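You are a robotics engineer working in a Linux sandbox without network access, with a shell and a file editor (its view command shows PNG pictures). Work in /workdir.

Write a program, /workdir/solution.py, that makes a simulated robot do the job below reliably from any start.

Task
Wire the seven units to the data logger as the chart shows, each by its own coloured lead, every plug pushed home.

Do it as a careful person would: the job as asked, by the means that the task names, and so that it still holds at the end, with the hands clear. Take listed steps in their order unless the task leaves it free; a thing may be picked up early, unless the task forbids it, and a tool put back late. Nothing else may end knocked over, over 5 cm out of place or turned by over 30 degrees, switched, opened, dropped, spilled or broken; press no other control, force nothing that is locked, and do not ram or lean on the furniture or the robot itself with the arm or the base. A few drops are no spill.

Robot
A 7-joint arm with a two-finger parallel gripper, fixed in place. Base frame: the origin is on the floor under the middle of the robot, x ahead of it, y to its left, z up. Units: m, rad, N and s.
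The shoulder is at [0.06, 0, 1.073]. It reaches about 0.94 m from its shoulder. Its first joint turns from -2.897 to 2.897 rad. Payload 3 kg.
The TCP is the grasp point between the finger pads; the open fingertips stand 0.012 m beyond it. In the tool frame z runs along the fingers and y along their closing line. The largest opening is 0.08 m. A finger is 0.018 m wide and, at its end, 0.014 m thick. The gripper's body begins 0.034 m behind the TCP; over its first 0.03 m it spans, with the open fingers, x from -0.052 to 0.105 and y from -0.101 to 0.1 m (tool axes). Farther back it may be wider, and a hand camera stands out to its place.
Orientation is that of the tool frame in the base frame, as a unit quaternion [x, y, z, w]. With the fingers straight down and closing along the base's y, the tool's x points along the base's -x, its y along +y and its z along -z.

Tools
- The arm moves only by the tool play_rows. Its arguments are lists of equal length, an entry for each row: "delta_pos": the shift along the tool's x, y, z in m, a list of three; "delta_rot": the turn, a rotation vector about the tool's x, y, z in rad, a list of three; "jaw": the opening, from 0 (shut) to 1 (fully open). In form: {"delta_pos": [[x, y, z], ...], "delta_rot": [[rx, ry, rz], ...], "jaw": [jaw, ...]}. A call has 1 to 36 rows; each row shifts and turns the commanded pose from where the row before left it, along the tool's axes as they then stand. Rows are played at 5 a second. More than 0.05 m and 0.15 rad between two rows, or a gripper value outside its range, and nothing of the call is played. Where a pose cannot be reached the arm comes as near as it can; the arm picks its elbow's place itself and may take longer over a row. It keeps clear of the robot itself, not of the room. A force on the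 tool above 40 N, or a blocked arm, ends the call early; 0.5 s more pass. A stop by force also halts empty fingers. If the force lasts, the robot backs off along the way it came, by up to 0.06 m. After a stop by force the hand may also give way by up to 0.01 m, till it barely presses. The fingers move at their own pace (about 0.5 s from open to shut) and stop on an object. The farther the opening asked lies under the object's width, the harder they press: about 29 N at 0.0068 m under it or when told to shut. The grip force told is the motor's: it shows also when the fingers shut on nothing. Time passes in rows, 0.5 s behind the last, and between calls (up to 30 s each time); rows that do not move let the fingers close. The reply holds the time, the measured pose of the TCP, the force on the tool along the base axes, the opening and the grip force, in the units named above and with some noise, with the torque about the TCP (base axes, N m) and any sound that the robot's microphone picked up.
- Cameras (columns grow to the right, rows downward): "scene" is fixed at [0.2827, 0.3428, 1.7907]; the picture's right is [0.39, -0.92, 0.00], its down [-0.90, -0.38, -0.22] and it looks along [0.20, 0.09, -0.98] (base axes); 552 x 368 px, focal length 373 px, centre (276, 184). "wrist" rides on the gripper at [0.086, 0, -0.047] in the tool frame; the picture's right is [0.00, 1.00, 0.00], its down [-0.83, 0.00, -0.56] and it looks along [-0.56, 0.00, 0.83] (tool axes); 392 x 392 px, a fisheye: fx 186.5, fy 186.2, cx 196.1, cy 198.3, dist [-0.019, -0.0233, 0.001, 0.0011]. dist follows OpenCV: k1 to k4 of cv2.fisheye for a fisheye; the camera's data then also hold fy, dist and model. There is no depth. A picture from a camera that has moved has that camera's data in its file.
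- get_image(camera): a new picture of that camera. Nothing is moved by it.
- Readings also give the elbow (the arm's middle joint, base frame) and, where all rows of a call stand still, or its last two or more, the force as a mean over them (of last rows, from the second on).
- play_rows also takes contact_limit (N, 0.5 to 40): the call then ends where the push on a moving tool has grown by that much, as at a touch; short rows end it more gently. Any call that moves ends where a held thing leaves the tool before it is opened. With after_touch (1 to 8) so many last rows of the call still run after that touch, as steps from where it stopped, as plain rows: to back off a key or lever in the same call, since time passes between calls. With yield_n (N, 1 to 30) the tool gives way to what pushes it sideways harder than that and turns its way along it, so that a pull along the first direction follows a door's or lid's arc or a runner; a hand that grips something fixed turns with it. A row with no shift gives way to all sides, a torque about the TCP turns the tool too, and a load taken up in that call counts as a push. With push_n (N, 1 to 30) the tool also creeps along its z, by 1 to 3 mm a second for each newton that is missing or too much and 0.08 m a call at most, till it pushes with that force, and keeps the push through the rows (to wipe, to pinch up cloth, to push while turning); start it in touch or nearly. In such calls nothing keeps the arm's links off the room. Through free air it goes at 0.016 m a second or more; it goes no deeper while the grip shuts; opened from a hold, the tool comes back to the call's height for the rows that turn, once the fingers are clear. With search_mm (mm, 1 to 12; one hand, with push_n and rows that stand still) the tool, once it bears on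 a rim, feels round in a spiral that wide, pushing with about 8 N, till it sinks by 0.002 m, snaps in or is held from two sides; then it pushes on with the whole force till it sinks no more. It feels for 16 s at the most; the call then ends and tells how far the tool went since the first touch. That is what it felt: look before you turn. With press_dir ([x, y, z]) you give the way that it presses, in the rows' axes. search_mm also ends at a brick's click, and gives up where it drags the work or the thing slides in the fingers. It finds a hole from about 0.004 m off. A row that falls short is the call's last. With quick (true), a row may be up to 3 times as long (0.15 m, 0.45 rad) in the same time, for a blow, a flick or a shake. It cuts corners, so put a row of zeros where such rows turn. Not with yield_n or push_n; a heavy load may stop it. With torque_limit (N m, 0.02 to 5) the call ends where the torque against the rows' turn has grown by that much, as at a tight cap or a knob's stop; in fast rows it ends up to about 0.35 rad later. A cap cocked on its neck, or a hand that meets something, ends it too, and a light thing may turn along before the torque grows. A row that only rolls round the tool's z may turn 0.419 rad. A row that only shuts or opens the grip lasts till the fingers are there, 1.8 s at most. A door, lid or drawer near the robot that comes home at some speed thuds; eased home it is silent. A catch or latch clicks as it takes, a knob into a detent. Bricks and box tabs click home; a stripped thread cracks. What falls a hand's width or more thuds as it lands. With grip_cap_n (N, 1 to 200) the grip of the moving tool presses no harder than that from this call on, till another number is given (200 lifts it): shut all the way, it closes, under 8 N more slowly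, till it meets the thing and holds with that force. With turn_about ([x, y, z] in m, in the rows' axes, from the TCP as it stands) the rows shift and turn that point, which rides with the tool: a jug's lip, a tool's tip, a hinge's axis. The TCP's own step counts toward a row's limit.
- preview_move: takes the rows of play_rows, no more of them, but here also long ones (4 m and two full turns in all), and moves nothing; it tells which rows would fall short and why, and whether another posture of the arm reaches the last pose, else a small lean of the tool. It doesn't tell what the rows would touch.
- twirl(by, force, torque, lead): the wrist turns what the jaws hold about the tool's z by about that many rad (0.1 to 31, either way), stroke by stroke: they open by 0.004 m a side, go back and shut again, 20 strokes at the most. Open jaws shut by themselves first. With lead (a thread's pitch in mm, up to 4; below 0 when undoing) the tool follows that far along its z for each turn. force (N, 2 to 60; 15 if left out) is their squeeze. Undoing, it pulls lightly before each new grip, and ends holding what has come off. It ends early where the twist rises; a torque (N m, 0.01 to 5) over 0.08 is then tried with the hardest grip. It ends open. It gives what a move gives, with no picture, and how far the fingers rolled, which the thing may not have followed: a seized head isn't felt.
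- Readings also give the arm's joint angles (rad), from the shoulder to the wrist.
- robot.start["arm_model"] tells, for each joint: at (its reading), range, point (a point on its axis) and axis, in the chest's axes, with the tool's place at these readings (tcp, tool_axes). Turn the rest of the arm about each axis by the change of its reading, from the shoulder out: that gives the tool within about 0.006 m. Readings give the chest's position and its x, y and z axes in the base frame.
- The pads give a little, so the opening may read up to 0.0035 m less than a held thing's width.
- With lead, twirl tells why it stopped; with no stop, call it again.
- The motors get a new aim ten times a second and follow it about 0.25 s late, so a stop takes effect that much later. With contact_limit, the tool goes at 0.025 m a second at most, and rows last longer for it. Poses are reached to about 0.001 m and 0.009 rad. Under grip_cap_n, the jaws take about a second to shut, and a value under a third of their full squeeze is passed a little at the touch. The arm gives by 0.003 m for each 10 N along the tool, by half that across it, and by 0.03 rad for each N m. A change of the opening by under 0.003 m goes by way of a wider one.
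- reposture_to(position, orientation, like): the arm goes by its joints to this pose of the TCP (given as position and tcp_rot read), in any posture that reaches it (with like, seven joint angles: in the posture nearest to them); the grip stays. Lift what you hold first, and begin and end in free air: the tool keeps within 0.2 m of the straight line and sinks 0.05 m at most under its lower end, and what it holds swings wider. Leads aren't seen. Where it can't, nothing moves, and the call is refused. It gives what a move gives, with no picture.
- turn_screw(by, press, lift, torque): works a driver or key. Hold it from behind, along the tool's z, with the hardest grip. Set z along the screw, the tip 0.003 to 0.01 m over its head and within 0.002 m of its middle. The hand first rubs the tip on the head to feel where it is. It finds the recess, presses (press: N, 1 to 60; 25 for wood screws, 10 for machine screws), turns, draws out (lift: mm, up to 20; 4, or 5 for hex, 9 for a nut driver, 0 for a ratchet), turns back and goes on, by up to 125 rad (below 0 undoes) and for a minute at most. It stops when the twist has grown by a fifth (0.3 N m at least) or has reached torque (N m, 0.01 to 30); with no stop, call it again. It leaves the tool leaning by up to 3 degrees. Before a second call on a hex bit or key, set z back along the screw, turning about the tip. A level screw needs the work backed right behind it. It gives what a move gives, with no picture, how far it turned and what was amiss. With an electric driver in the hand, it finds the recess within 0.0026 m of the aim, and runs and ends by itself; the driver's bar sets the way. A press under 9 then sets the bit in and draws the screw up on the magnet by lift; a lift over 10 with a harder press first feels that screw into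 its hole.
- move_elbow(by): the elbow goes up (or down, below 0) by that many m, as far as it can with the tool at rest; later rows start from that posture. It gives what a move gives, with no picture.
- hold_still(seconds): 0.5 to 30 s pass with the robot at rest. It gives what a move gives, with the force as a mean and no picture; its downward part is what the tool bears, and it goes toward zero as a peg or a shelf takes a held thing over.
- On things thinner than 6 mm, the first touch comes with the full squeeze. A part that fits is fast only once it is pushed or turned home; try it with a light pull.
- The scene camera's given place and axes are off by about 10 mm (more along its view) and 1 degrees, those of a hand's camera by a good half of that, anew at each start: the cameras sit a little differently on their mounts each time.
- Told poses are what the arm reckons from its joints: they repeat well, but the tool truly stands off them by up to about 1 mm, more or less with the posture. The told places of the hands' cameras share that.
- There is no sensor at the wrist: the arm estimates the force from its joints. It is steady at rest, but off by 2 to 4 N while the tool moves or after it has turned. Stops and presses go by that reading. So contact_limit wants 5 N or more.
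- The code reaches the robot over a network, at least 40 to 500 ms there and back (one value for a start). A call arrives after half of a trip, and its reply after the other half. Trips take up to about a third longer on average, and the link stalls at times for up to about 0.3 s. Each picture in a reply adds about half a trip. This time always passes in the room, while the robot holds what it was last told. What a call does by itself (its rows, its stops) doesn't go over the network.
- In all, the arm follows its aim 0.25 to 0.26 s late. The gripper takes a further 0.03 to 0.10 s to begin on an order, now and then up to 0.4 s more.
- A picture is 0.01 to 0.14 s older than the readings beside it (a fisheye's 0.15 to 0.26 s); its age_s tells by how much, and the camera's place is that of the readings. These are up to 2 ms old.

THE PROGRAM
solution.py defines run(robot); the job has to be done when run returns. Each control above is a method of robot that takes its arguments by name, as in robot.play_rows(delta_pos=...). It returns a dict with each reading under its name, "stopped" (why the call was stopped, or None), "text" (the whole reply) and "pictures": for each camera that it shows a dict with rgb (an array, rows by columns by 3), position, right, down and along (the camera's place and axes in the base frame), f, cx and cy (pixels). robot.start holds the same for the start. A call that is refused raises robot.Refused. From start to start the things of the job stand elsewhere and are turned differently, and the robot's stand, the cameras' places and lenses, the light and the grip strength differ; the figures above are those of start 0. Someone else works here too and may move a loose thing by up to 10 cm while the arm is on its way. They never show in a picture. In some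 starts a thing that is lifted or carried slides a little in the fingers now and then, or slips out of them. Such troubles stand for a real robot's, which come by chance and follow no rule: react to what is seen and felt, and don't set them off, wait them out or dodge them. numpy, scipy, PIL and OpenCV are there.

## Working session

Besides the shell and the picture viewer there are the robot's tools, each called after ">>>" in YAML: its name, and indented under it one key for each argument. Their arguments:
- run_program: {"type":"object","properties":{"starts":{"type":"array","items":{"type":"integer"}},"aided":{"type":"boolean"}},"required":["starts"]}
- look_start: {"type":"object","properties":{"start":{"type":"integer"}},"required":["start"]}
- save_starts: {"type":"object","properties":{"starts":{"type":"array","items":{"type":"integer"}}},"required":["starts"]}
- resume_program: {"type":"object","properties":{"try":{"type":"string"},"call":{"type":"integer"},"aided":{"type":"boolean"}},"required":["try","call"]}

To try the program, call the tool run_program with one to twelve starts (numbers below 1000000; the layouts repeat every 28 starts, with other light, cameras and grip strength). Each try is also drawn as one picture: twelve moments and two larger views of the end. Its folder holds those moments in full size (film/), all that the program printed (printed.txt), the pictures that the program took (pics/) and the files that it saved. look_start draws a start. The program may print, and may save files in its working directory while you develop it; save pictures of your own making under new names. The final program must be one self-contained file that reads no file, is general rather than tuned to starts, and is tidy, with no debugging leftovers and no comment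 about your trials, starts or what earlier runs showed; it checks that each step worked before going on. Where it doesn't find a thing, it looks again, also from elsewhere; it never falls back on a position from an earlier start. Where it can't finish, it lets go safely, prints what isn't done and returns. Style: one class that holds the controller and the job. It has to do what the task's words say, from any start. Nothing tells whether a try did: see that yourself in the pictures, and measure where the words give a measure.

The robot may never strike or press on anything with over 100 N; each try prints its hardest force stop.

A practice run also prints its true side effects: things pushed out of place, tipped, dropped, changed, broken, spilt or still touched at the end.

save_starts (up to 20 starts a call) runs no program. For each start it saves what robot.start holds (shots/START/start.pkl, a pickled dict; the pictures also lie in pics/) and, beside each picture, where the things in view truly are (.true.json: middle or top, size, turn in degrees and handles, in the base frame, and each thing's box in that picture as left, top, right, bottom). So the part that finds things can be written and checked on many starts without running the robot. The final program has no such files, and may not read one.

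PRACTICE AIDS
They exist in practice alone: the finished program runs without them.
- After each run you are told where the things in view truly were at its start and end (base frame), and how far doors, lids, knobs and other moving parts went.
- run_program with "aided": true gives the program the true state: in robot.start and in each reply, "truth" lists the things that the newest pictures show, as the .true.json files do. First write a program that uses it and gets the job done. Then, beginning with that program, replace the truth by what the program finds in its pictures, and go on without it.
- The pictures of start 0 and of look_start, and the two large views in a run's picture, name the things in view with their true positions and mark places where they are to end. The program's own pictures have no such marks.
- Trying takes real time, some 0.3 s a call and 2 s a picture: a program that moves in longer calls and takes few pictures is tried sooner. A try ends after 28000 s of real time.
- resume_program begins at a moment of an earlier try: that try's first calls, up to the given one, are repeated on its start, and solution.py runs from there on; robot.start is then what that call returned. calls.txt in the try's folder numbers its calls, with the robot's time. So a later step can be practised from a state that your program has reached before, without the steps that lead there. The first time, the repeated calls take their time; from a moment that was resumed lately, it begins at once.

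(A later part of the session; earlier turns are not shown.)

View /workdir/v/a.png

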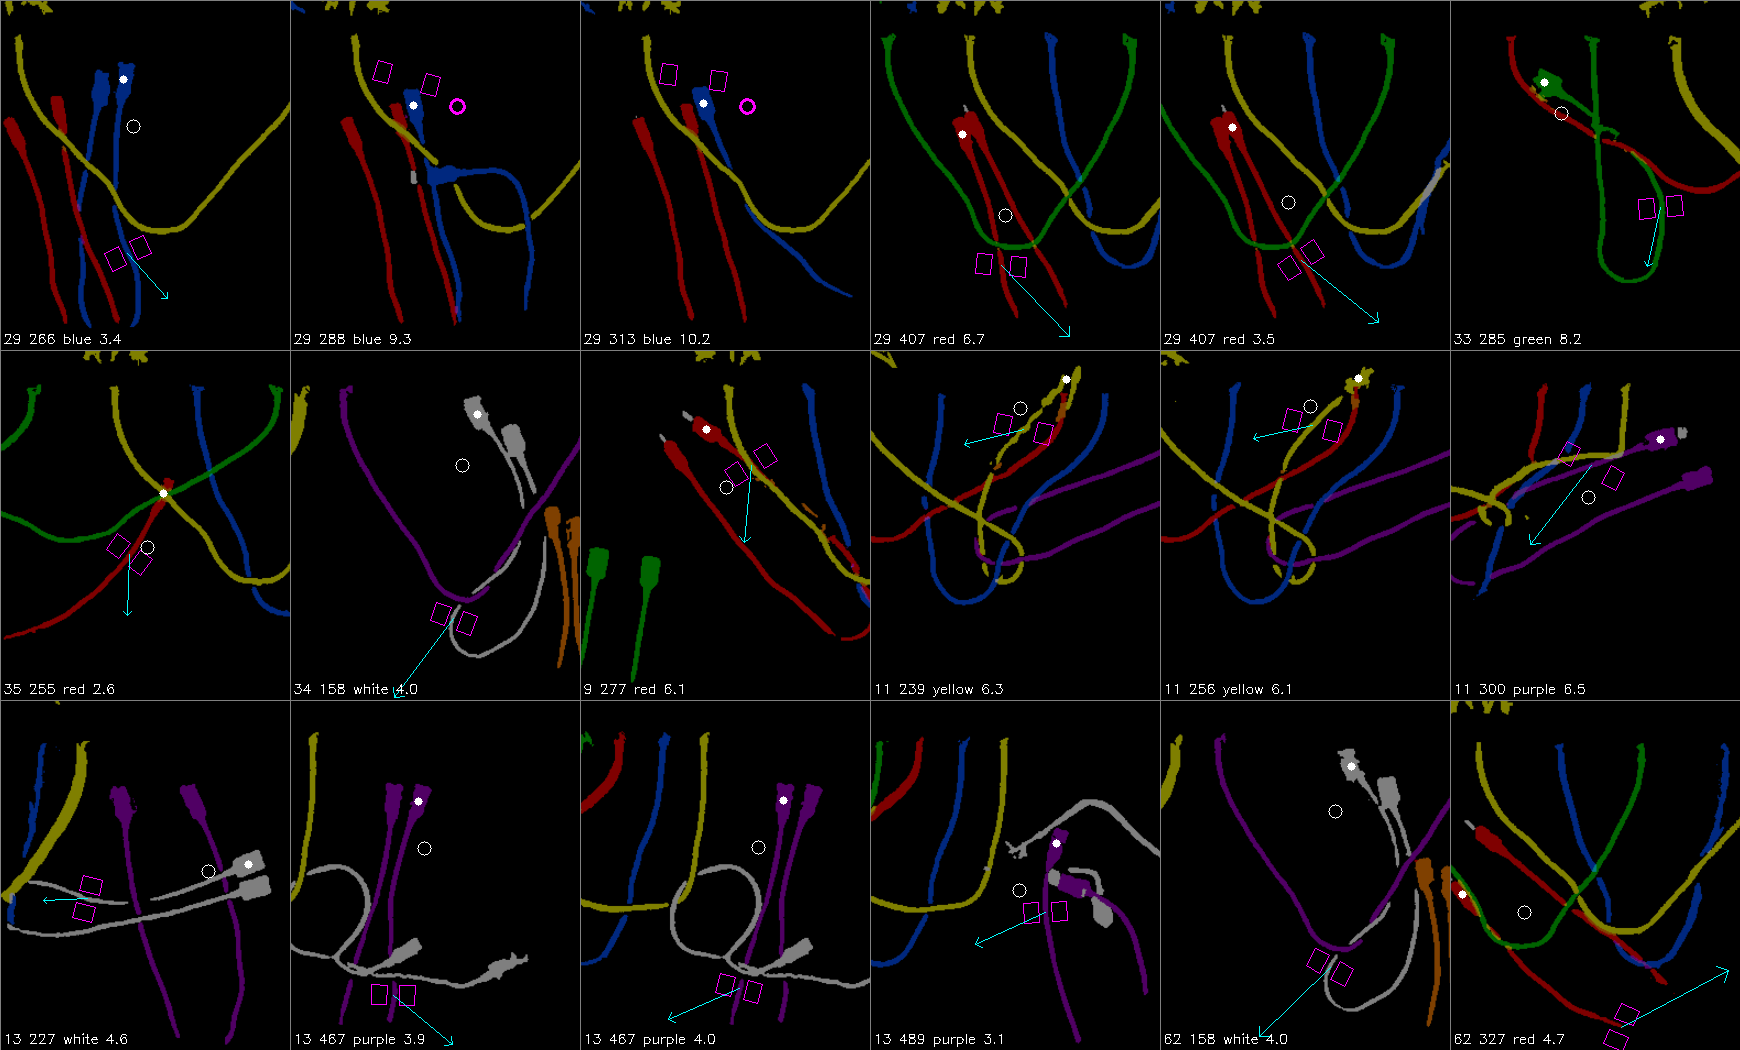

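```bash
cd /workdir && wc -l src/*.py && cat src/a_head.py src/b_motion.py src/c_camera.py
```

```text
   82 src/a_head.py
   89 src/b_motion.py
   42 src/c_camera.py
  158 src/d_locate.py
   68 src/e_chart.py
  201 src/f_plugs.py
  120 src/g_map.py
  319 src/h_take.py
  111 src/i_insert.py
  146 src/j_job.py
   14 src/x1.py
    9 src/x2.py
   25 src/x3.py
   11 src/x4.py
   55 src/zdev.py
 1450 total
"""Wire seven units to a data logger, each by its own coloured lead.

Places are given in the bench frame: x runs along the row of devices, y into their front
faces and z up from the table, with the origin under the logger's middle port.
"""
from collections import Counter, namedtuple
from functools import partial
from itertools import combinations, permutations, product
from types import SimpleNamespace

import cv2
import numpy as np
from scipy.ndimage import map_coordinates
from scipy.optimize import least_squares, linear_sum_assignment
from scipy.spatial.transform import Rotation

UP = np.array([0.0, 0.0, 1.0])
AHEAD = np.array([0.0, 1.0, 0.0])

# The equipment. A kind of plug: its body, the length of its metal tip and its socket's mouth.
Kind = namedtuple("Kind", "width height tip mouth round")
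JACK = Kind(0.012, 0.012, 0.014, (0.0044, 0.0044), True)
BARREL = Kind(0.013, 0.013, 0.011, (0.0064, 0.0064), True)
FLAT = Kind(0.018, 0.012, 0.009, (0.0133, 0.0057), False)
TALL = Kind(0.016, 0.014, 0.013, (0.0132, 0.0091), False)
BODY, SLEEVE, BEVEL, CABLE = 0.028, 0.010, 0.0012, 0.47
LEADS = {"red": JACK, "green": FLAT, "yellow": JACK, "blue": TALL,
         "white": FLAT, "purple": TALL, "orange": BARREL}
HUES = {"red": 2, "orange": 23, "yellow": 46, "green": 123, "blue": 220, "purple": 270}
Plug = namedtuple("Plug", "colour centre axes match")
Socket = namedtuple("Socket", "name x kind")
UNITS = [Socket("BEACON", -0.4125, JACK), Socket("FORCE", -0.3375, FLAT),
         Socket("BUMPER", -0.2625, JACK), Socket("CAMERA", -0.1875, TALL),
         Socket("SONAR", 0.1875, FLAT), Socket("TRACKER", 0.2625, TALL),
         Socket("12 V", 0.3375, BARREL)]
PORTS = [Socket(f"port {i + 1}", 0.038 * (i - 3), kind)
         for i, kind in enumerate((FLAT, JACK, TALL, JACK, TALL, FLAT, BARREL))]
SOCKET_Z, HOUSING_Z, ROW_ENDS = 0.040, 0.076, (-0.444, 0.369)
USUAL_TABLE_Z, TABLE_FRONT, TABLE_END = 0.74, -0.31, 0.37

# The chart: where its board stands, and its layout in pixels once it is set straight.
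CHART_FOOT, CHART_LEAN = 0.16, 0.45
PITCH, LETTER_SIZE, DIGIT_SIZE, BAR = 40, 21, 25, (240, 390)
NAME_COLUMN, PORT_COLUMN = slice(20, 236), slice(500, 610)
CHART_VIEWS = [((0, -0.03, 0.27), 0.8), ((0.03, -0.01, 0.26), 0.9), ((-0.04, -0.01, 0.26), 0.9),
               ((0, -0.08, 0.25), 0.8), ((0.06, -0.05, 0.28), 0.8), ((-0.07, -0.05, 0.28), 0.8)]

CAMERA, FINGER, FINGERTIP = np.array([0.086, 0, -0.047]), 0.015, 0.012
TILT = 0.24
FAST, SLOW = 0.045, 0.004
PINCH_Z, GRIP_Z, CARRY_Z = 0.0135, 0.016, 0.075
HEADROOM, ASIDE = 0.02, [-0.04, -0.03, -0.02, -0.01, 0.01, 0.02, 0.03, 0.04]
LIFT_REACH = 0.05
HOVER_Y = -0.125
TRIES = 24
STATIONS = [(-0.33, -0.15), (-0.05, -0.15), (0.22, -0.15)]
CORNERS = [(-0.19, -0.1), (0.09, -0.1), (0.3, -0.24), (0.05, -0.27), (-0.22, -0.27), (-0.48, -0.2)]
SEAT_STATIONS = (-0.375, -0.225, -0.06, 0.06, 0.25)
FLAT_ON_TABLE = [0.01, 0.01, 0, 0, 0, 0.8]
LIFTED = [0.004, 0.004, 0.004, 0.1, 0, 0.1]
# Maps of the table have a cell for each square millimetre.
MAP_CORNER, MAP_SHAPE = np.array([-0.7, -0.42]), (480, 1200)
HEIGHTS = np.arange(-0.0055, 0.065, 0.004)
Grip = namedtuple("Grip", "cost place heading width opening shallow run aside floor")
Hold = namedtuple("Hold", "cost grip back pointing")


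class Wiring:
    class Failed(Exception):
        """A step that did not work."""

    def __init__(self, robot):
        self.robot = robot
        self.reply = robot.start
        self.origin, self.axes = np.array([0.0, 0.0, USUAL_TABLE_Z]), np.eye(3)
        self.mount = np.zeros(6)
        self.jaw = 1.0
        self.aim = self.measured()
        self.chart, self.filled = {}, {}
        self.sights, self.lying, self.missed, self.laid, self.sounds = [], [], [], [], []
        self.side = 1

    # ---------------------------------------------------------------- moving

    @staticmethod
    def forward(heading):
        return np.array([-np.sin(heading), np.cos(heading), 0.0])

    @staticmethod
    def level(heading):
        return Rotation.from_rotvec(heading * UP).as_matrix()

    @staticmethod
    def heading(axes):
        return np.arctan2(-axes[0, 1], axes[1, 1])

    @staticmethod
    def hand(heading=0.0, tilt=TILT):
        """The tool's axes: fingers down and leaning ahead by tilt, the camera behind them."""
        turn = Rotation.from_euler("xz", [tilt, heading]).as_matrix()
        return turn @ np.array([[0.0, -1.0, 0.0], [-1.0, 0.0, 0.0], [0.0, 0.0, -1.0]])

    def measured(self):
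        return np.array(self.reply["position"]), Rotation.from_quat(self.reply["tcp_rot"]).as_matrix()

    def measured_place(self):
        return self.on_bench(self.measured())[0]

    def on_bench(self, pose):
        return (pose[0] - self.origin) @ self.axes, self.axes.T @ pose[1]

    @property
    def place(self):
        return self.on_bench(self.aim)[0]

    @property
    def turn(self):
        return self.on_bench(self.aim)[1]

    def rows(self, legs):
        """Rows through the legs (place, axes or None, step), and the pose where they end."""
        place, turn = self.on_bench(self.aim)
        shifts, turns = [], []
        for goal, axes, step in legs:
            way = np.asarray(goal, float) - place
            spin = np.zeros(3) if axes is None else Rotation.from_matrix(turn.T @ axes).as_rotvec()
            count = int(np.ceil(max(1, np.linalg.norm(way) / step, np.linalg.norm(spin) / 0.14)))
            for _ in range(count):
                shifts.append((way @ turn / count).tolist())
                turns.append((spin / count).tolist())
                turn = turn @ Rotation.from_rotvec(spin / count).as_matrix()
            place = place + way
        return shifts, turns, (self.origin + self.axes @ place, self.axes @ turn)

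    def move(self, *legs, jaw=None, rest=0, **options):
        """Play the legs, then rest rows. Tells whether nothing stopped the arm."""
        if jaw is not None:
            self.jaw = float(np.clip(jaw / 0.08, 0, 1))
        shifts, turns, end = self.rows(legs)
        shifts, turns = shifts + [[0, 0, 0]] * rest, turns + [[0, 0, 0]] * rest
        for i in range(0, len(shifts), 36):
            part = slice(i, i + 36)
            self.reply = self.robot.play_rows(delta_pos=shifts[part], delta_rot=turns[part],
                                              jaw=[self.jaw] * len(shifts[part]), **options)
            self.sounds += [word for line in self.reply["text"].splitlines() if line.startswith("heard")
                            for word in ("snap", "pop") if word in line]
            if self.reply["stopped"]:
                self.aim = self.measured()
                return False
        self.aim = end
        place, turn = self.measured()
        free = np.linalg.norm(self.reply["wrist_force"]) < 5
        astray = np.linalg.norm(place - end[0]) > 0.0015 or np.abs(turn - end[1]).max() > 0.015
        if free and astray:
            self.aim = place, turn
        return True

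    def reaches(self, goal, axes):
        shifts, turns, _ = self.rows([(goal, axes, 0.1)])
        reply = self.robot.preview_move(delta_pos=shifts, delta_rot=turns, jaw=[self.jaw] * len(shifts))
        return "fall short" not in reply["text"]

    def travel(self, goal, axes, clear=0.11, **options):
        """Go to a pose by way of a height that clears the leads."""
        here, goal = self.place, np.asarray(goal, float)
        legs = [(np.r_[here[:2], clear], None, FAST)] if here[2] < clear - 0.005 else []
        if goal[2] < clear - 0.005:
            legs.append((np.r_[goal[:2], clear], axes, FAST))
        if not self.move(*legs, (goal, axes, FAST), **options):
            raise self.Failed("the arm was stopped on its way")

    # ---------------------------------------------------------------- pictures

    def look(self, camera="wrist"):
        return self.view(self.robot.get_image(camera=camera)["pictures"][camera])

    def view(self, picture):
        axes = np.column_stack([picture["right"], picture["down"], picture["along"]])
        return SimpleNamespace(
            rgb=picture["rgb"].astype(np.float32), position=np.array(picture["position"]), axes=axes,
            focal=np.array([picture["f"], picture.get("fy", picture["f"])]),
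            centre=np.array([picture["cx"], picture["cy"]]), dist=picture.get("dist"),
            leads=None, ignored=np.zeros(picture["rgb"].shape[:2], np.float32))

    def eye(self, view):
        """The camera's place and axes on the bench, with its mount put right."""
        mount = np.zeros(6) if view.dist is None else self.mount
        return self.on_bench((view.position + view.axes @ mount[:3],
                              view.axes @ Rotation.from_rotvec(mount[3:]).as_matrix()))

    def project(self, view, points):
        """Pixels of bench points; those out of sight come to lie far outside the picture."""
        place, axes = self.eye(view)
        local = (np.asarray(points, float) - place) @ axes
        if view.dist is None:
            scale, seen = 1 / np.maximum(local[..., 2], 1e-3), local[..., 2] > 0.05
        else:
            off = np.maximum(np.hypot(local[..., 0], local[..., 1]), 1e-9)
            angle = np.arctan2(off, local[..., 2])
            scale = angle * np.polyval([*view.dist[::-1], 1], angle ** 2) / off
            seen = angle < 1.06
        pixels = view.centre + view.focal * local[..., :2] * scale[..., None]
        return np.where(seen[..., None], pixels, -1000.0)

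    @staticmethod
    def pick(image, pixels, method=cv2.INTER_LINEAR):
        return cv2.remap(image, pixels.astype(np.float32), None, method)

    @staticmethod
    def grid(xs, ys, zs):
        """Bench points on a lattice, without the axes that hold a single value."""
        return np.squeeze(np.stack(np.meshgrid(xs, ys, zs, indexing="ij"), -1).transpose(2, 1, 0, 3))
```

```bash
cd /workdir && cat src/d_locate.py src/e_chart.py
```

```text
    # ---------------------------------------------------------------- finding the devices

    def row_guesses(self, view):
        """Likely bench frames (origin, angle), by the colours of the devices' tops."""
        cell, span = 0.005, 1.15
        line = np.arange(-span, span, cell)
        level = (self.grid(line, line, USUAL_TABLE_Z + HOUSING_Z) - self.origin) @ self.axes
        flat = self.pick(view.rgb, self.project(view, level)) + 1
        seen = flat.sum(2) > 12
        if not seen.any():
            return []
        red, green, blue = np.moveaxis(np.log(flat / np.median(flat[seen], 0) + 0.1), 2, 0)
        looks = np.dstack([green, np.minimum(red, green) - blue, blue - red, green - (red + blue) / 2])
        looks = np.clip(looks * seen[..., None], [-1, -0.2, -0.3, -0.2], [0.5, 0.8, 0.4, 0.2])
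        looks = looks.astype(np.float32)

        def patch(image, x, width, near, far):
            mean = cv2.blur(image, (round(width / cell), round((far - near) / cell)))
            return np.roll(mean, (-round((near + far) / 2 / cell), -round(x / cell)), (0, 1))

        found = []
        for degrees in range(-180, 180, 2):
            spin = cv2.getRotationMatrix2D((span / cell, span / cell), degrees, 1)
            light, *tints = cv2.split(cv2.warpAffine(looks, spin, looks.shape[:2]))
            score = sum(np.tanh((patch(light, x, 0.08, 0.003, 0.022) - patch(light, x, 0.08, 0.03, 0.075)) / 0.8)
                        for x in (-0.09, 0, 0.09))
            for tint, unit, strength in zip(tints, (2, 1, 5), (0.3, 0.15, 0.05)):
                own = patch(tint, UNITS[unit].x, 0.06, -0.02, 0.07)
                score += np.tanh((own - np.maximum(np.roll(own, 15, 1), np.roll(own, -15, 1))) / strength)
            score[(line < 0.45) | (line > 0.95)] = 0
            score[:, np.abs(line) > 0.45] = 0
            row, column = np.unravel_index(score.argmax(), score.shape)
            axes = Rotation.from_euler("z", degrees, degrees=True).as_matrix()
            found.append((score[row, column], axes @ [line[column], line[row], USUAL_TABLE_Z], axes))
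        guesses = []
        for score, origin, axes in sorted(found, key=lambda guess: -guess[0]):
            if score > 2.8 and all(np.linalg.norm(origin - other) > 0.08 for other, _ in guesses):
                guesses.append((origin, axes))
        return guesses[:2]

    def mouth_scores(self, view, kind, xs, zs):
        """How much each point of the front faces looks like the mouth of such a socket."""
        cell = xs[1] - xs[0]
        face = self.pick(view.rgb.mean(2), self.project(view, self.grid(xs, 0.0, zs)), cv2.INTER_CUBIC)
        half = [int((size / 2 + 0.0025) / cell) for size in kind.mouth]
        x, z = np.meshgrid(*(np.arange(-n, n + 1) * cell for n in half))
        if kind.round:
            outside = np.hypot(x, z) - kind.mouth[0] / 2
        else:
            outside = np.maximum(np.abs(x) - kind.mouth[0] / 2, np.abs(z) - kind.mouth[1] / 2)
        face = cv2.copyMakeBorder(face, half[1], half[1], half[0], half[0], cv2.BORDER_REPLICATE)
        scores = cv2.matchTemplate(face, np.tanh(outside / 0.0008).astype(np.float32), cv2.TM_CCOEFF_NORMED)
        return scores * (cv2.blur(face, (3, 3)) > 3)[half[1]:-half[1], half[0]:-half[0]]

    def find_mouth(self, view, socket, near, reach):
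        """The middle of a socket's mouth on the front face, sought round (x, z), or None."""
        cell = 0.0004
        line = np.arange(-round((reach + 0.01) / cell), round((reach + 0.01) / cell) + 1) * cell
        scores = self.mouth_scores(view, socket.kind, near[0] + line, near[1] + line)
        within = np.hypot(*np.meshgrid(line, line)) < reach
        row, column = np.unravel_index(np.where(within, scores, -2).argmax(), scores.shape)
        if scores[row, column] < max(0.8, scores[row - 1:row + 2, column - 1:column + 2].max()):
            return None
        fine = [cell * (c - a) / (2 * (2 * b - a - c) + 1e-9)
                for a, b, c in (scores[row, column - 1:column + 2], scores[row - 1:row + 2, column])]
        return np.array([near[0] + line[column] + fine[0], 0, near[1] + line[row] + fine[1]])

    def sight_sockets(self, view, reach):
        """(view, socket, pixel) of the near sockets, matched as one pattern up to reach from its place."""
        eye = self.eye(view)[0]
        near = [s for s in UNITS + PORTS if abs(s.x - eye[0]) < 0.16]
        cell = 0.0005
        xs = eye[0] + np.arange(-0.25, 0.25, cell)
        zs = SOCKET_Z + np.arange(-reach - 0.01, reach + 0.01, cell)
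        maps = {kind: cv2.dilate(self.mouth_scores(view, kind, xs, zs), np.ones((5, 5)))
                for kind in {s.kind for s in near}}
        count, best = int(2 * reach / cell), (0, None)
        for stretch, slope in product(np.linspace(-5, 5, 21) * reach, np.linspace(-0.045, 0.045, 7)):
            spots = [np.array([s.x + stretch * (s.x - eye[0]), SOCKET_Z + slope * (s.x - eye[0])]) for s in near]
            starts = [np.round((spot - reach - [xs[0], zs[0]]) / cell).astype(int) for spot in spots]
            total = sum(np.maximum(maps[s.kind][j:j + count, i:i + count] - 0.5, 0)
                        for s, (i, j) in zip(near, starts))
            if total.max() > best[0]:
                shift = np.array(np.unravel_index(total.argmax(), total.shape))[::-1] * cell - reach
                best = total.max(), [spot + shift for spot in spots]
        mouths = [(s, self.find_mouth(view, s, spot, 0.003)) for s, spot in zip(near, best[1] or [])]
        return [(view, s, self.project(view, mouth)) for s, mouth in mouths if mouth is not None]

    def adjust(self, guess, height_spread=0.01):
        """Fit the bench frame and the camera's mount to the sighted sockets; gives the usual miss in pixels."""
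        spread = np.array([0.03, 0.03, height_spread, 0.05] + [0.006] * 3 + [0.01] * 3)

        def misses(units):
            change = units * spread
            self.origin = guess[0] + change[:3]
            self.axes = guess[1] @ Rotation.from_rotvec(change[3] * UP).as_matrix()
            self.mount = change[4:]
            off = [self.project(view, [s.x, 0, SOCKET_Z]) - pixel for view, s, pixel in self.sights]
            return np.r_[np.clip(np.ravel(off), -50, 50) / 0.4, units]

        fit = least_squares(misses, np.zeros(10), loss="soft_l1", f_scale=2)
        return 0.4 * np.median(np.abs(misses(fit.x)[:-10]))

    def calibrate(self, guess):
        """From a rough bench frame to a fine one, and to the camera's true mount."""
        (self.origin, self.axes), self.mount = guess, np.zeros(6)
        self.travel([0, -0.14, 0.26], self.hand(0, 0.15), clear=0.26, jaw=0.08, rest=1)
        closer = [g for g in self.row_guesses(self.look()) if np.linalg.norm(g[0] - guess[0]) < 0.15]
        self.origin, self.axes = guess = closer[0] if closer else guess
        self.sights = []
        for x, y, z, heading, tilt in ((0, -0.10, 0.12, 0, 0.25), (0, -0.06, 0.10, 0.6, 0.3),
                                       (0, -0.06, 0.13, 0, 0.65), (0, -0.06, 0.10, -0.6, 0.3),
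                                       (0, -0.07, 0.13, 0, -0.1), (0.21, -0.09, 0.10, 0, 0.25),
                                       (-0.3, -0.08, 0.10, 0, 0.25)):
            self.travel([x, y, z], self.hand(heading, tilt), clear=0.09, rest=2)
            self.sights += self.sight_sockets(self.look(), 0.012 if self.sights else 0.03)
            if len(self.sights) < 5 or self.adjust(guess) > 0.8:
                raise self.Failed("the sockets are not where the devices seemed to stand")
        if len(self.sights) < 25:
            raise self.Failed("too few sockets were seen")

    def feel_table(self, scene):
        """Touch the table where no lead lies, and fit the bench frame to the height that is felt."""
        room = cv2.distanceTransform(np.uint8(np.max(list(scene.cover.values()), 0) < 0.3), cv2.DIST_L2, 3)
        spots = self.grid(np.arange(-0.3, 0.25, 0.004), np.arange(-0.2, -0.06, 0.004), 0.0)
        rooms = np.minimum(self.pick(room, self.cells(spots)), 35) - 20 * np.abs(spots[..., 0])
        for _ in range(3):
            spot = spots[np.unravel_index(rooms.argmax(), rooms.shape)]
            rooms[np.linalg.norm(spots - spot, axis=2) < 0.05] = -np.inf
            self.travel(spot + 0.05 * UP, self.hand(0, 0), jaw=0)
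            self.move((spot + (FINGERTIP + 0.007) * UP, None, 0.008), rest=1)
            touched = not self.move((spot + (FINGERTIP - 0.012) * UP, None, 0.001), contact_limit=7)
            height = self.measured_place()[2] - FINGERTIP
            self.note("touch", spot, height)
            self.move((spot + 0.05 * UP, None, 0.02))
            if touched and -0.007 < height < 0.002:
                self.adjust((self.origin + height * UP, self.axes), 0.0001)
                return

    def outlooks(self):
        """Pictures in which to seek the devices: the scene's, then the hand's from all round."""
        yield self.view(self.robot.start["pictures"]["scene"])
        for bearing in (0.5, -0.2, 1.2, -0.9):
            self.origin, self.axes = np.array([0.0, 0.0, USUAL_TABLE_Z]), np.eye(3)
            heading = bearing - np.pi / 2
            self.travel(0.45 * self.forward(heading) + 0.38 * UP, self.hand(heading, 0), clear=0.3, rest=1)
            yield self.look()
            yield self.look("scene")

    def find_devices(self):
        for view in self.outlooks():
            for guess in self.row_guesses(view):
                try:
                    return self.calibrate(guess)
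                except self.Failed as why:
                    print(why)
        raise self.Failed("the logger and the units were not found")


    # ---------------------------------------------------------------- reading the chart

    @staticmethod
    def likeness(ink, word):
        """How well a word or a digit is found in a strip of the chart."""
        sheet = cv2.putText(np.zeros((120, 600), np.uint8), word, (20, 90), cv2.FONT_HERSHEY_SIMPLEX, 2.5, 255, 7)
        left, top, width, height = cv2.boundingRect(sheet)
        size, stretches = (DIGIT_SIZE, [1.0]) if word.isdigit() else (LETTER_SIZE, np.arange(0.85, 1.35, 0.04))
        prints = [cv2.resize(sheet[top:top + height, left:left + width], (round(stretch * size * width / height), size),
                             interpolation=cv2.INTER_AREA).astype(np.float32) for stretch in stretches]
        return max(cv2.matchTemplate(ink, cv2.GaussianBlur(np.pad(own, 3), (0, 0), 1.6), cv2.TM_CCOEFF_NORMED).max()
                   for own in prints)

    @staticmethod
    def colour_bars(sheet):
        """The ends of each coloured bar on a picture of the chart, from the top down."""
        hue, depth, _ = cv2.split(cv2.cvtColor(sheet / np.median(sheet[40:160, 230:430], (0, 1)), cv2.COLOR_RGB2HSV))
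        nearest = np.argmin([np.abs((hue - own + 180) % 360 - 180) for own in HUES.values()], 0)
        bars = []
        for i, colour in enumerate(HUES):
            mask = cv2.morphologyEx(np.uint8((nearest == i) & (depth > 0.3)), cv2.MORPH_OPEN, np.ones((5, 41)))
            _, labels, stats, _ = cv2.connectedComponentsWithStats(mask)
            sizes = stats[:, cv2.CC_STAT_AREA] * (stats[:, cv2.CC_STAT_HEIGHT] < 30)
            if sizes.any():
                rows, columns = np.nonzero(labels == sizes.argmax())
                ends = columns.mean() + np.array([-1, 1]) * np.sqrt(3) * columns.std()
                bars.append((rows.mean(), colour, np.column_stack([ends, np.polyval(np.polyfit(columns, rows, 1), ends)])))
        return [bar[1:] for bar in sorted(bars, key=lambda bar: bar[0])]

    def chart_in(self, view):
        """The unit and the port of each lead as a picture of the chart gives them, or None."""
        board = self.grid(np.arange(-0.33, 0.27, 0.001), 0.0, np.arange(0.27, -0.04, -0.001))
        board[..., 1] = CHART_FOOT + CHART_LEAN * board[..., 2]
        sheet = self.pick(view.rgb, self.project(view, board), cv2.INTER_CUBIC).clip(1, 255)
        bars, best = self.colour_bars(sheet), (-np.inf, None)
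        for gap in range(len(LEADS) if len(bars) == len(HUES) else 0):
            colours = [colour for colour, _ in bars]
            colours.insert(gap, "white")
            ends = np.array([[x, PITCH * (row + 1)] for row in range(len(LEADS)) if row != gap for x in BAR], float)
            seen = np.vstack([bar for _, bar in bars])
            warp = cv2.findHomography(seen, ends)[0]
            if warp is None or np.abs(cv2.perspectiveTransform(seen[None], warp) - ends)[..., 1].max() > 4:
                continue
            page = cv2.warpPerspective(sheet.max(2), warp, (640, 8 * PITCH), flags=cv2.INTER_CUBIC)
            ink = 1 - page / (cv2.morphologyEx(page, cv2.MORPH_CLOSE, np.ones((25, 25))) + 1)
            lines = [ink[PITCH * row + PITCH // 2:PITCH * (row + 1) + PITCH // 2] for row in range(len(LEADS))]
            columns, scores = [], []
            for sockets, column in ((UNITS, NAME_COLUMN), (PORTS, PORT_COLUMN)):
                table = np.array([[self.likeness(line[:, column], socket.name.replace("port ", ""))
                                   - 9 * (socket.kind != LEADS[colour]) for socket in sockets]
                                  for line, colour in zip(lines, colours)])
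                rows, picks = linear_sum_assignment(-table)
                columns.append([sockets[i] for i in picks])
                scores += list(table[rows, picks])
            best = max(best, (min(scores), dict(zip(colours, zip(*columns)))), key=lambda reading: reading[0])
        return best[1] if best[0] > 0.45 else None

    def read_chart(self):
        """Read the chart from several places, until two readings agree."""
        readings = []
        for eye, tilt in CHART_VIEWS:
            chart = self.chart_in(self.hover(eye, tilt))
            if chart and chart in readings:
                self.chart = chart
                return
            readings.append(chart)
        raise self.Failed("the chart could not be read")
```

```bash
cd /workdir && cat src/f_plugs.py src/g_map.py
```

```text
    # ---------------------------------------------------------------- seeing leads and plugs

    @staticmethod
    def whiteness(rgb):
        """How surely each pixel is paler than the table round it, and set off from it by an edge."""
        pale = rgb.min(2)
        unshaded = cv2.blur(np.where(rgb.max(2) < 0.3, 1, pale), (3, 3))
        unshaded = cv2.morphologyEx(unshaded, cv2.MORPH_CLOSE, np.ones((21, 21)))
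        usual = np.maximum(cv2.morphologyEx(unshaded, cv2.MORPH_OPEN, np.ones((45, 45))),
                           cv2.medianBlur(np.uint8(np.clip(unshaded * 100, 1, 255)), 81) / np.float32(100))
        slope = np.hypot(*np.gradient(np.log(cv2.GaussianBlur(rgb.mean(2), (0, 0), 1) + 0.05)))
        _, areas = cv2.connectedComponents(np.uint8(slope < 0.02), connectivity=4)
        sizes = np.bincount(areas.ravel())
        table = (np.bincount(areas.ravel(), np.ravel(pale > 1.12 * usual)) < 0.6 * sizes) & (sizes > 150)
        beside = cv2.dilate(cv2.blur(pale, (3, 3)) * (table[areas] & (areas > 0)), np.ones((9, 9)))
        return np.clip((pale / np.maximum(usual, beside) - 1.05) / 0.14, 0, 1)

    def lead_masks(self, view):
        """For each lead, how surely each pixel of a hand's picture shows it."""
        if view.leads is None:
            ground = self.grid(np.arange(-0.44, 0.36, 0.004), np.arange(-0.3, -0.02, 0.004), 0.0)
            table = self.pick(view.rgb, self.project(view, ground)).reshape(-1, 3)
            rgb = view.rgb / np.median(table[table.sum(1) > 40], 0)
            hue, depth, light = cv2.split(cv2.cvtColor(rgb, cv2.COLOR_RGB2HSV))
            chroma = depth * light
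            depth = chroma / (light + 0.15)
            nearest = np.argmin([np.abs((hue - own + 180) % 360 - 180) for own in HUES.values()], 0)
            view.leads = {}
            for i, colour in enumerate(HUES):
                own = chroma * (nearest == i)
                full = np.maximum(cv2.dilate(own, np.ones((5, 5))), 0.22)
                view.leads[colour] = np.clip(2.5 * own / full - 0.8, 0, 1) * np.clip((depth - 0.12) / 0.1, 0, 1)
            view.leads["white"] = self.whiteness(rgb) * (depth < 0.25)
        return view.leads

    @staticmethod
    def plug_parts(colour):
        """Corners of what surely shows a plug's colour (body, sleeve), of what may, and of its tip."""
        kind = LEADS[colour]
        half = np.array([kind.width, BODY, kind.height]) / 2
        body = np.array([signs * (half - BEVEL * (1 - edge))
                         for signs in product((-1, 1), repeat=3) for edge in np.eye(3)])

        def cone(*rings):
            return np.array([[radius * np.cos(a), -BODY / 2 - back, radius * np.sin(a)]
                             for a in np.arange(8) * np.pi / 4 for radius, back in rings])

        lit = body[body[:, 2] > 0] if colour == "white" else body
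        tip = np.array(list(product((-0.5, 0.5), (0, 1), (-0.5, 0.5)))) * [kind.mouth[0], kind.tip, kind.mouth[1]]
        return lit, cone((0.002, 0), (0.001, 0.016)), body, cone((0.0045, 0), (0.004, 0.02)), tip + BODY / 2 * AHEAD

    def outside(self, view, points, pixels):
        """How far the pixels lie outside the outline of a convex part."""
        corners = self.project(view, points)
        corners = corners[cv2.convexHull(corners.astype(np.float32), returnPoints=False)[:, 0]]
        normals = (np.roll(corners, -1, 0) - corners)[:, ::-1] * [1, -1]
        normals /= np.linalg.norm(normals, axis=1, keepdims=True) + 1e-9
        return (pixels @ normals.T - (corners * normals).sum(1)).max(1)

    def shape(self, view, parts):
        """A mask of the pixels that convex parts, each given by its corners, take up in a picture."""
        mask = np.zeros(view.rgb.shape[:2], np.float32)
        for part in parts:
            corners = self.project(view, part).reshape(-1, 2)
            if corners.min() > -1000:
                cv2.fillConvexPoly(mask, cv2.convexHull(np.int32(corners * 16)), 1, shift=4)
        return mask

    def outline(self, view, plugs, parts=slice(2, 4)):
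        return self.shape(view, [plug.centre + part @ plug.axes.T
                                 for plug in plugs for part in self.plug_parts(plug.colour)[parts]])

    def hidden(self, view, colour, others=()):
        """How surely other leads or the other plugs hide each pixel."""
        masks = [mask for other, mask in self.lead_masks(view).items() if other != colour]
        return cv2.dilate(np.max(masks + [self.outline(view, others), view.ignored], 0), np.ones((2, 2)))

    def patch(self, view, plug, others):
        """The pixels round a plug, how much they show of its lead and how little they are hidden."""
        middle = self.project(view, plug.centre)
        reach = 0.033 * view.focal[0] / np.linalg.norm(plug.centre - self.eye(view)[0])
        rows, columns = np.indices(view.rgb.shape[:2])
        near = np.hypot(columns - middle[0], rows - middle[1]) < reach
        return (np.column_stack([columns[near], rows[near]]), self.lead_masks(view)[plug.colour][near],
                1 - self.hidden(view, plug.colour, others)[near])

    def fit_plug(self, views, plug, spread, others=(), steps=20):
        """The plug, shifted and turned in its own axes within about the spread, that best fits the pictures."""
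        parts, spread = self.plug_parts(plug.colour), np.array(spread)
        patches = [self.patch(view, plug, others) for view in views]
        shown, clear = (np.concatenate([patch[i] for patch in patches]) for i in (1, 2))

        def posed(units):
            change = np.zeros(6)
            change[spread > 0] = units * spread[spread > 0]
            return plug.centre + plug.axes @ change[:3], plug.axes @ Rotation.from_rotvec(change[3:]).as_matrix()

        def distances(units, parts):
            centre, axes = posed(units)
            return np.hstack([[self.outside(view, centre + part @ axes.T, pixels) for part in parts]
                              for view, (pixels, _, _) in zip(views, patches)])

        def misses(units):
            cover = 0.5 - 0.5 * np.tanh(distances(units, parts[:4]))
            return np.r_[(np.clip(shown, cover[:2].max(0), cover.max(0)) - shown) * clear, units]

        fit = least_squares(misses, np.zeros(np.count_nonzero(spread)), max_nfev=steps, ftol=1e-3)
        lit, sleeve, body, cable, tip = distances(fit.x, parts)
        zones = (lit < -0.5, (sleeve < 0) & (body > 1), (body > 1) & (body < 4) & (cable > 0), (tip < 1) & (body > 1))
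        shares = [(shown * clear)[zone].sum() / (0.9 * clear[zone].sum() + 0.1 * zone.sum() + 1) for zone in zones]
        return Plug(plug.colour, *posed(fit.x), np.dot(shares, (1, 0.5, -0.7, -0.3 * (plug.colour != "white"))) - 0.5)

    def plug_guesses(self, colour, evidence, corner, spots):
        """Among spots on a millimetre map of a lead's colour, the likeliest plug and its likeliest reverse."""
        half = LEADS[colour].width / 2
        body = self.grid(np.linspace(0.0015 - half, half - 0.0015, 4), np.linspace(-0.012, 0.012, 7), 0.0)
        tail = self.grid(0.0, -np.linspace(0.016, 0.03, 6), 0.0)
        flanks = self.grid([-half - 0.004, half + 0.004], np.linspace(-0.012, 0.012, 5), 0.0)
        ends = self.grid([-half, half], [-0.02, 0.018], 0.0)
        front = self.grid(np.linspace(-half, half, 5), 0.019, 0.0)
        parts = [part.reshape(-1, 3) for part in (body, tail, flanks, ends, front)]
        weights = np.concatenate([np.full(len(part), weight / len(part))
                                  for part, weight in zip(parts, (1.5, 0.5, -0.4, -0.3, -0.3))])
        turns = [self.level(heading) for heading in np.arange(24) * np.pi / 12]
        scores = np.array([self.pick(evidence, (spots[:, None] + np.vstack(parts) @ turn.T - corner)[..., :2] / 0.001)
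                           @ weights for turn in turns])
        turn, spot = np.unravel_index(scores.argmax(), scores.shape)
        scores[:, np.linalg.norm(spots - spots[spot], axis=1) > 0.01] = -9
        scores[np.abs((np.arange(24) - turn) % 24 - 12) > 3] = -9
        picks = (turn, spot), np.unravel_index(scores.argmax(), scores.shape)
        return [Plug(colour, spots[j], turns[i], 0) for i, j in picks]

    def lying_plugs(self, view, colour):
        """The plugs of one lead that lie on the table in a picture, the surest first."""
        xs = self.eye(view)[0][0] + np.arange(-0.2, 0.2, 0.001)
        ground = self.grid(xs, np.arange(-0.35, -0.002, 0.001), LEADS[colour].height / 2)
        pixels = self.project(view, ground)
        disc = cv2.getStructuringElement(cv2.MORPH_ELLIPSE, (13, 13)).astype(np.float32)
        untried = (np.linalg.norm(pixels - view.centre, axis=2) < 168) & (ground[..., 1] < -0.008)
        seated, found = [self.seated(socket, own) for socket, own in self.filled.items()], []
        for _ in range(5):
            hidden = self.pick(self.hidden(view, colour, seated + found), pixels)
            shown = self.pick(self.lead_masks(view)[colour], pixels) * (1 - hidden)
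            own, other = (cv2.filter2D(mask, -1, disc / disc.sum()) for mask in (shown, hidden))
            spots = ground[untried & (own > 0.4) & (own > 0.75 * (1 - other))][::3]
            if len(spots) < 8:
                break
            guesses = self.plug_guesses(colour, 2 * shown + hidden - 1, ground[0, 0], spots)
            untried &= np.linalg.norm(ground - guesses[0].centre, axis=2) > 0.009
            plug = max((self.fit_plug([view], guess, FLAT_ON_TABLE, seated + found, steps=6) for guess in guesses),
                       key=lambda plug: plug.match)
            found += [plug] * int(plug.match > 0.45 and plug.centre[1] < -0.006)
        found = [self.fit_plug([view], plug, FLAT_ON_TABLE, seated + [p for p in found if p is not plug])
                 for plug in found]
        return sorted((plug for plug in found if plug.match > 0.55), key=lambda plug: -plug.match)

    def hover(self, eye, tilt):
        """A picture from a place, or from as near to it as the arm reaches."""
        axes = self.hand(0, tilt)
        goal = np.array(eye) - axes @ CAMERA
        inward = (-self.origin @ self.axes - goal) * [1, 1, 0]
        for _ in range(6):
            if self.reaches(goal, axes):
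                break
            goal += 0.025 * inward / np.linalg.norm(inward)
        self.travel(goal, axes, jaw=0.08, rest=2)
        return self.look()

    def look_down(self, x, y):
        """A picture from over a place; notes where free plugs lie in it."""
        view = self.hover([x, min(y, HOVER_Y), 0.2], -0.25)
        view.plugs = [plug for colour in LEADS if self.open_ends(colour)
                      for plug in self.lying_plugs(view, colour)[:len(self.open_ends(colour))]]
        self.lying = view.plugs + [
            old for old in self.lying if abs(old.centre[0] - x) > 0.13
            and all(np.linalg.norm(old.centre - plug.centre) > 0.02 for plug in view.plugs)]
        return view

    def seek(self, colour):
        """A picture from over a free plug of the lead, or over both, or None."""
        def middle(plugs):
            spots = np.array([plug.centre[:2] for plug in plugs if plug.colour == colour])
            return [spots[np.linalg.norm(spots - spots[0], axis=1) < 0.09].mean(0)] if len(spots) else []

        known = [spot + [aside, 0] for spot in middle(self.lying) for aside in (0, -0.06, 0.06)]
        start = known[0][0] if known else self.place[0]
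        for place in known + sorted(STATIONS, key=lambda place: abs(place[0] - start)) + CORNERS:
            found = None
            for _ in range(3):
                view = self.look_down(*place)
                seen = middle(view.plugs)
                if not seen:
                    break
                found = view
                if abs(seen[0][0] - place[0]) < 0.03 and abs(min(seen[0][1], HOVER_Y) - min(place[1], HOVER_Y)) < 0.05:
                    break
                place = seen[0]
            if found:
                return found
        return None


    # ---------------------------------------------------------------- mapping the cables

    @staticmethod
    def cells(points):
        return (np.asarray(points)[..., :2] - MAP_CORNER) / 0.001

    def clouds(self, view, others):
        """Points of each lead: what one picture shows of it, at the height where other pictures show it too."""
        eye = self.eye(view)[0]
        ground = self.grid(np.arange(eye[0] - 0.3, min(eye[0] + 0.3, TABLE_END + 0.04), 0.001), np.arange(-0.38, 0.03, 0.001), 0.0)
        pixels = self.project(view, ground)
        for colour, mask in self.lead_masks(view).items():
            shown = self.pick(mask, pixels) > 0.4
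            rising = (eye - ground[shown]) / eye[2]
            rays = ground[shown] + HEIGHTS[:, None, None] * rising
            volume = np.zeros((len(HEIGHTS), *shown.shape), np.float32)
            for other in others:
                likely = np.maximum(self.lead_masks(other)[colour], 0.25 * self.hidden(other, colour))
                volume[:, shown] += map_coordinates(likely, self.project(other, rays).T[::-1], order=1).T
            weight, *layers = (cv2.GaussianBlur(layer, (0, 0), 3)[shown] for layer in (np.float32(shown), *volume))
            agreement = np.array(layers) / weight
            best = agreement[1:-1].argmax(0) + 1
            under, peak, over = (agreement[best + step, np.arange(len(best))] for step in (-1, 0, 1))
            height = HEIGHTS[best] + 0.002 * (over - under) / np.maximum(2 * peak - under - over, 1e-6)
            on_face = (ground[shown][:, 1] > 0) & (height > 0.018)
            sure = (peak > 0.7) & (peak >= np.maximum(under, over)) & ~on_face
            yield colour, (ground[shown] + height[:, None] * rising)[sure]

    def survey(self, *views):
        """Maps of where each lead lies and how high, from pictures from above and two more beside each."""
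        counts, sums = ({colour: np.zeros(MAP_SHAPE, np.float32) for colour in LEADS} for _ in range(2))
        middles, plugs, seen = np.array([self.eye(view)[0][0] for view in views]), [], []
        for index, view in enumerate(views):
            def nearest(x):
                return np.abs(np.subtract.outer(x, middles)).argmin(-1) == index

            trio = [view] + [self.hover(self.eye(view)[0] + [aside, -0.05, 0], -0.1) for aside in (0.05, -0.05)]
            for one in trio:
                for colour, points in self.clouds(one, [other for other in trio if other is not one]):
                    cells = np.round(self.cells(points)[:, ::-1]).astype(int)
                    kept = nearest(points[:, 0]) & ((cells >= 0) & (cells < MAP_SHAPE)).all(1)
                    np.add.at(counts[colour], tuple(cells[kept].T), 1)
                    np.add.at(sums[colour], tuple(cells[kept].T), points[kept, 2])
            plugs += [plug for plug in view.plugs if nearest(plug.centre[0])]
            seen += trio
        counts, sums = ({colour: cv2.blur(layer, (3, 3)) for colour, layer in maps.items()} for maps in (counts, sums))
        return SimpleNamespace(cover={colour: np.minimum(count / 2.4, 1) for colour, count in counts.items()},
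                               height={colour: sums[colour] / (counts[colour] + 1e-6) for colour in LEADS},
                               plugs=plugs, views=seen)

    def survey_table(self):
        return self.survey(*[self.look_down(*place) for place in STATIONS])

    def stroke(self, points, thickness):
        """A map of the cells along a line through the points."""
        return cv2.polylines(np.zeros(MAP_SHAPE, np.float32), [np.int32(self.cells(points))], False, 1, thickness)

    def follow(self, scene, colour, place, heading, steps, taken=0):
        """Points and headings along a cable, backwards from a place on it, passing by the cells that are taken."""
        own = scene.cover[colour] * (1 - taken)
        other = np.max([cover for lead, cover in scene.cover.items() if lead != colour], 0) + taken
        likely, bends, path, blind = np.maximum(own, 0.3 * np.minimum(other, 1)), np.linspace(-0.5, 0.5, 21), [], 0
        likely, heights = cv2.blur(np.float32(likely), (3, 3)), np.float32(own * scene.height[colour])
        while len(path) < steps and blind < 8:
            rays = place - np.array([np.outer(np.arange(2, 18) * 0.001, self.forward(heading + b)) for b in bends])
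            best = np.argmax(self.pick(likely, self.cells(rays)).mean(1) - 0.3 * bends ** 2)
            shown, height = (self.pick(np.float32(layer), self.cells(rays))[best, :5].mean() for layer in (own, heights))
            heading += bends[best]
            place = place - 0.004 * self.forward(heading)
            place[2] = height / shown if shown > 0.2 else place[2]
            blind = 0 if shown > 0.2 else blind + 1
            path.append((place, heading))
        return path[:len(path) - blind]

    def trace(self, scene, plug, steps=55, taken=0):
        start = plug.centre - plug.axes[:, 1] * (BODY / 2 + SLEEVE)
        return self.follow(scene, plug.colour, start, self.heading(plug.axes), steps, taken)

    def seated_strand(self, scene, colour, steps=55):
        """The cable that leaves a lead's plugged-in end, and a map of the cells of its first half."""
        for twin in self.seated_ends(colour):
            path = self.trace(scene, twin, steps)
            return path, self.stroke([twin.centre] + [place for place, _ in path[:55]], 7)
        return [], 0

    def own_cable(self, scene, plug):
        """The cable behind a free plug, told from the strand that leaves the lead's plugged-in end."""
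        return self.trace(scene, plug, taken=self.seated_strand(scene, plug.colour)[1])

    def both_ways(self, scene, colour, taken):
        """The paths to either side from a place on the longest piece of a cable that is not taken."""
        cable = cv2.morphologyEx(np.uint8(scene.cover[colour] * (1 - taken) > 0.6), cv2.MORPH_OPEN, np.ones((3, 3)))
        _, labels, stats, _ = cv2.connectedComponentsWithStats(cable)
        if stats[1:, cv2.CC_STAT_AREA].max(initial=0) < 80:
            return []
        cells = np.argwhere(labels == 1 + stats[1:, cv2.CC_STAT_AREA].argmax())
        middle = cells[len(cells) // 8]
        way = np.linalg.svd(cells[np.linalg.norm(cells - middle, axis=1) < 10] - middle)[2][0]
        start = np.r_[MAP_CORNER + 0.001 * middle[::-1], scene.height[colour][tuple(middle)]]
        one, other = (self.follow(scene, colour, start, np.arctan2(-way[1], way[0]) + turn, 130, taken)
                      for turn in (0, np.pi))
        whole = [(place, heading + np.pi) for place, heading in other[::-1]] + one
        return [whole, [(place, heading + np.pi) for place, heading in whole[::-1]]] if whole else []

    def loose_ends(self, scene, colour):
        """The free plugs of a lead, each with its cable, found by following the cable to its ends."""
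        strand, taken = self.seated_strand(scene, colour, 130)
        paths = self.both_ways(scene, colour, taken) if len(strand) < 95 else []
        if strand:
            joint = strand[:55][-1][0]
            paths = [max(paths, key=lambda path: np.linalg.norm(path[-1][0] - joint), default=strand[55:])]
        for path in paths:
            unseen = np.clip(CABLE + BODY + SLEEVE - 0.004 * (len(path) + len(strand[:55])), 0, 0.06)
            path = [(place, (heading + 2 * np.pi) % (2 * np.pi) - np.pi) for place, heading in path[::-1]]
            if len(path) > 12:
                end, heading = path[0][0], path[2][1]
                hidden = unseen * (end[1] > -0.01)
                yield (Plug(colour, end + (hidden - BODY / 2) * self.forward(heading), self.level(heading), 0),
                       path[max(round((BODY + SLEEVE - hidden) / 0.004), 0):][:55])
```

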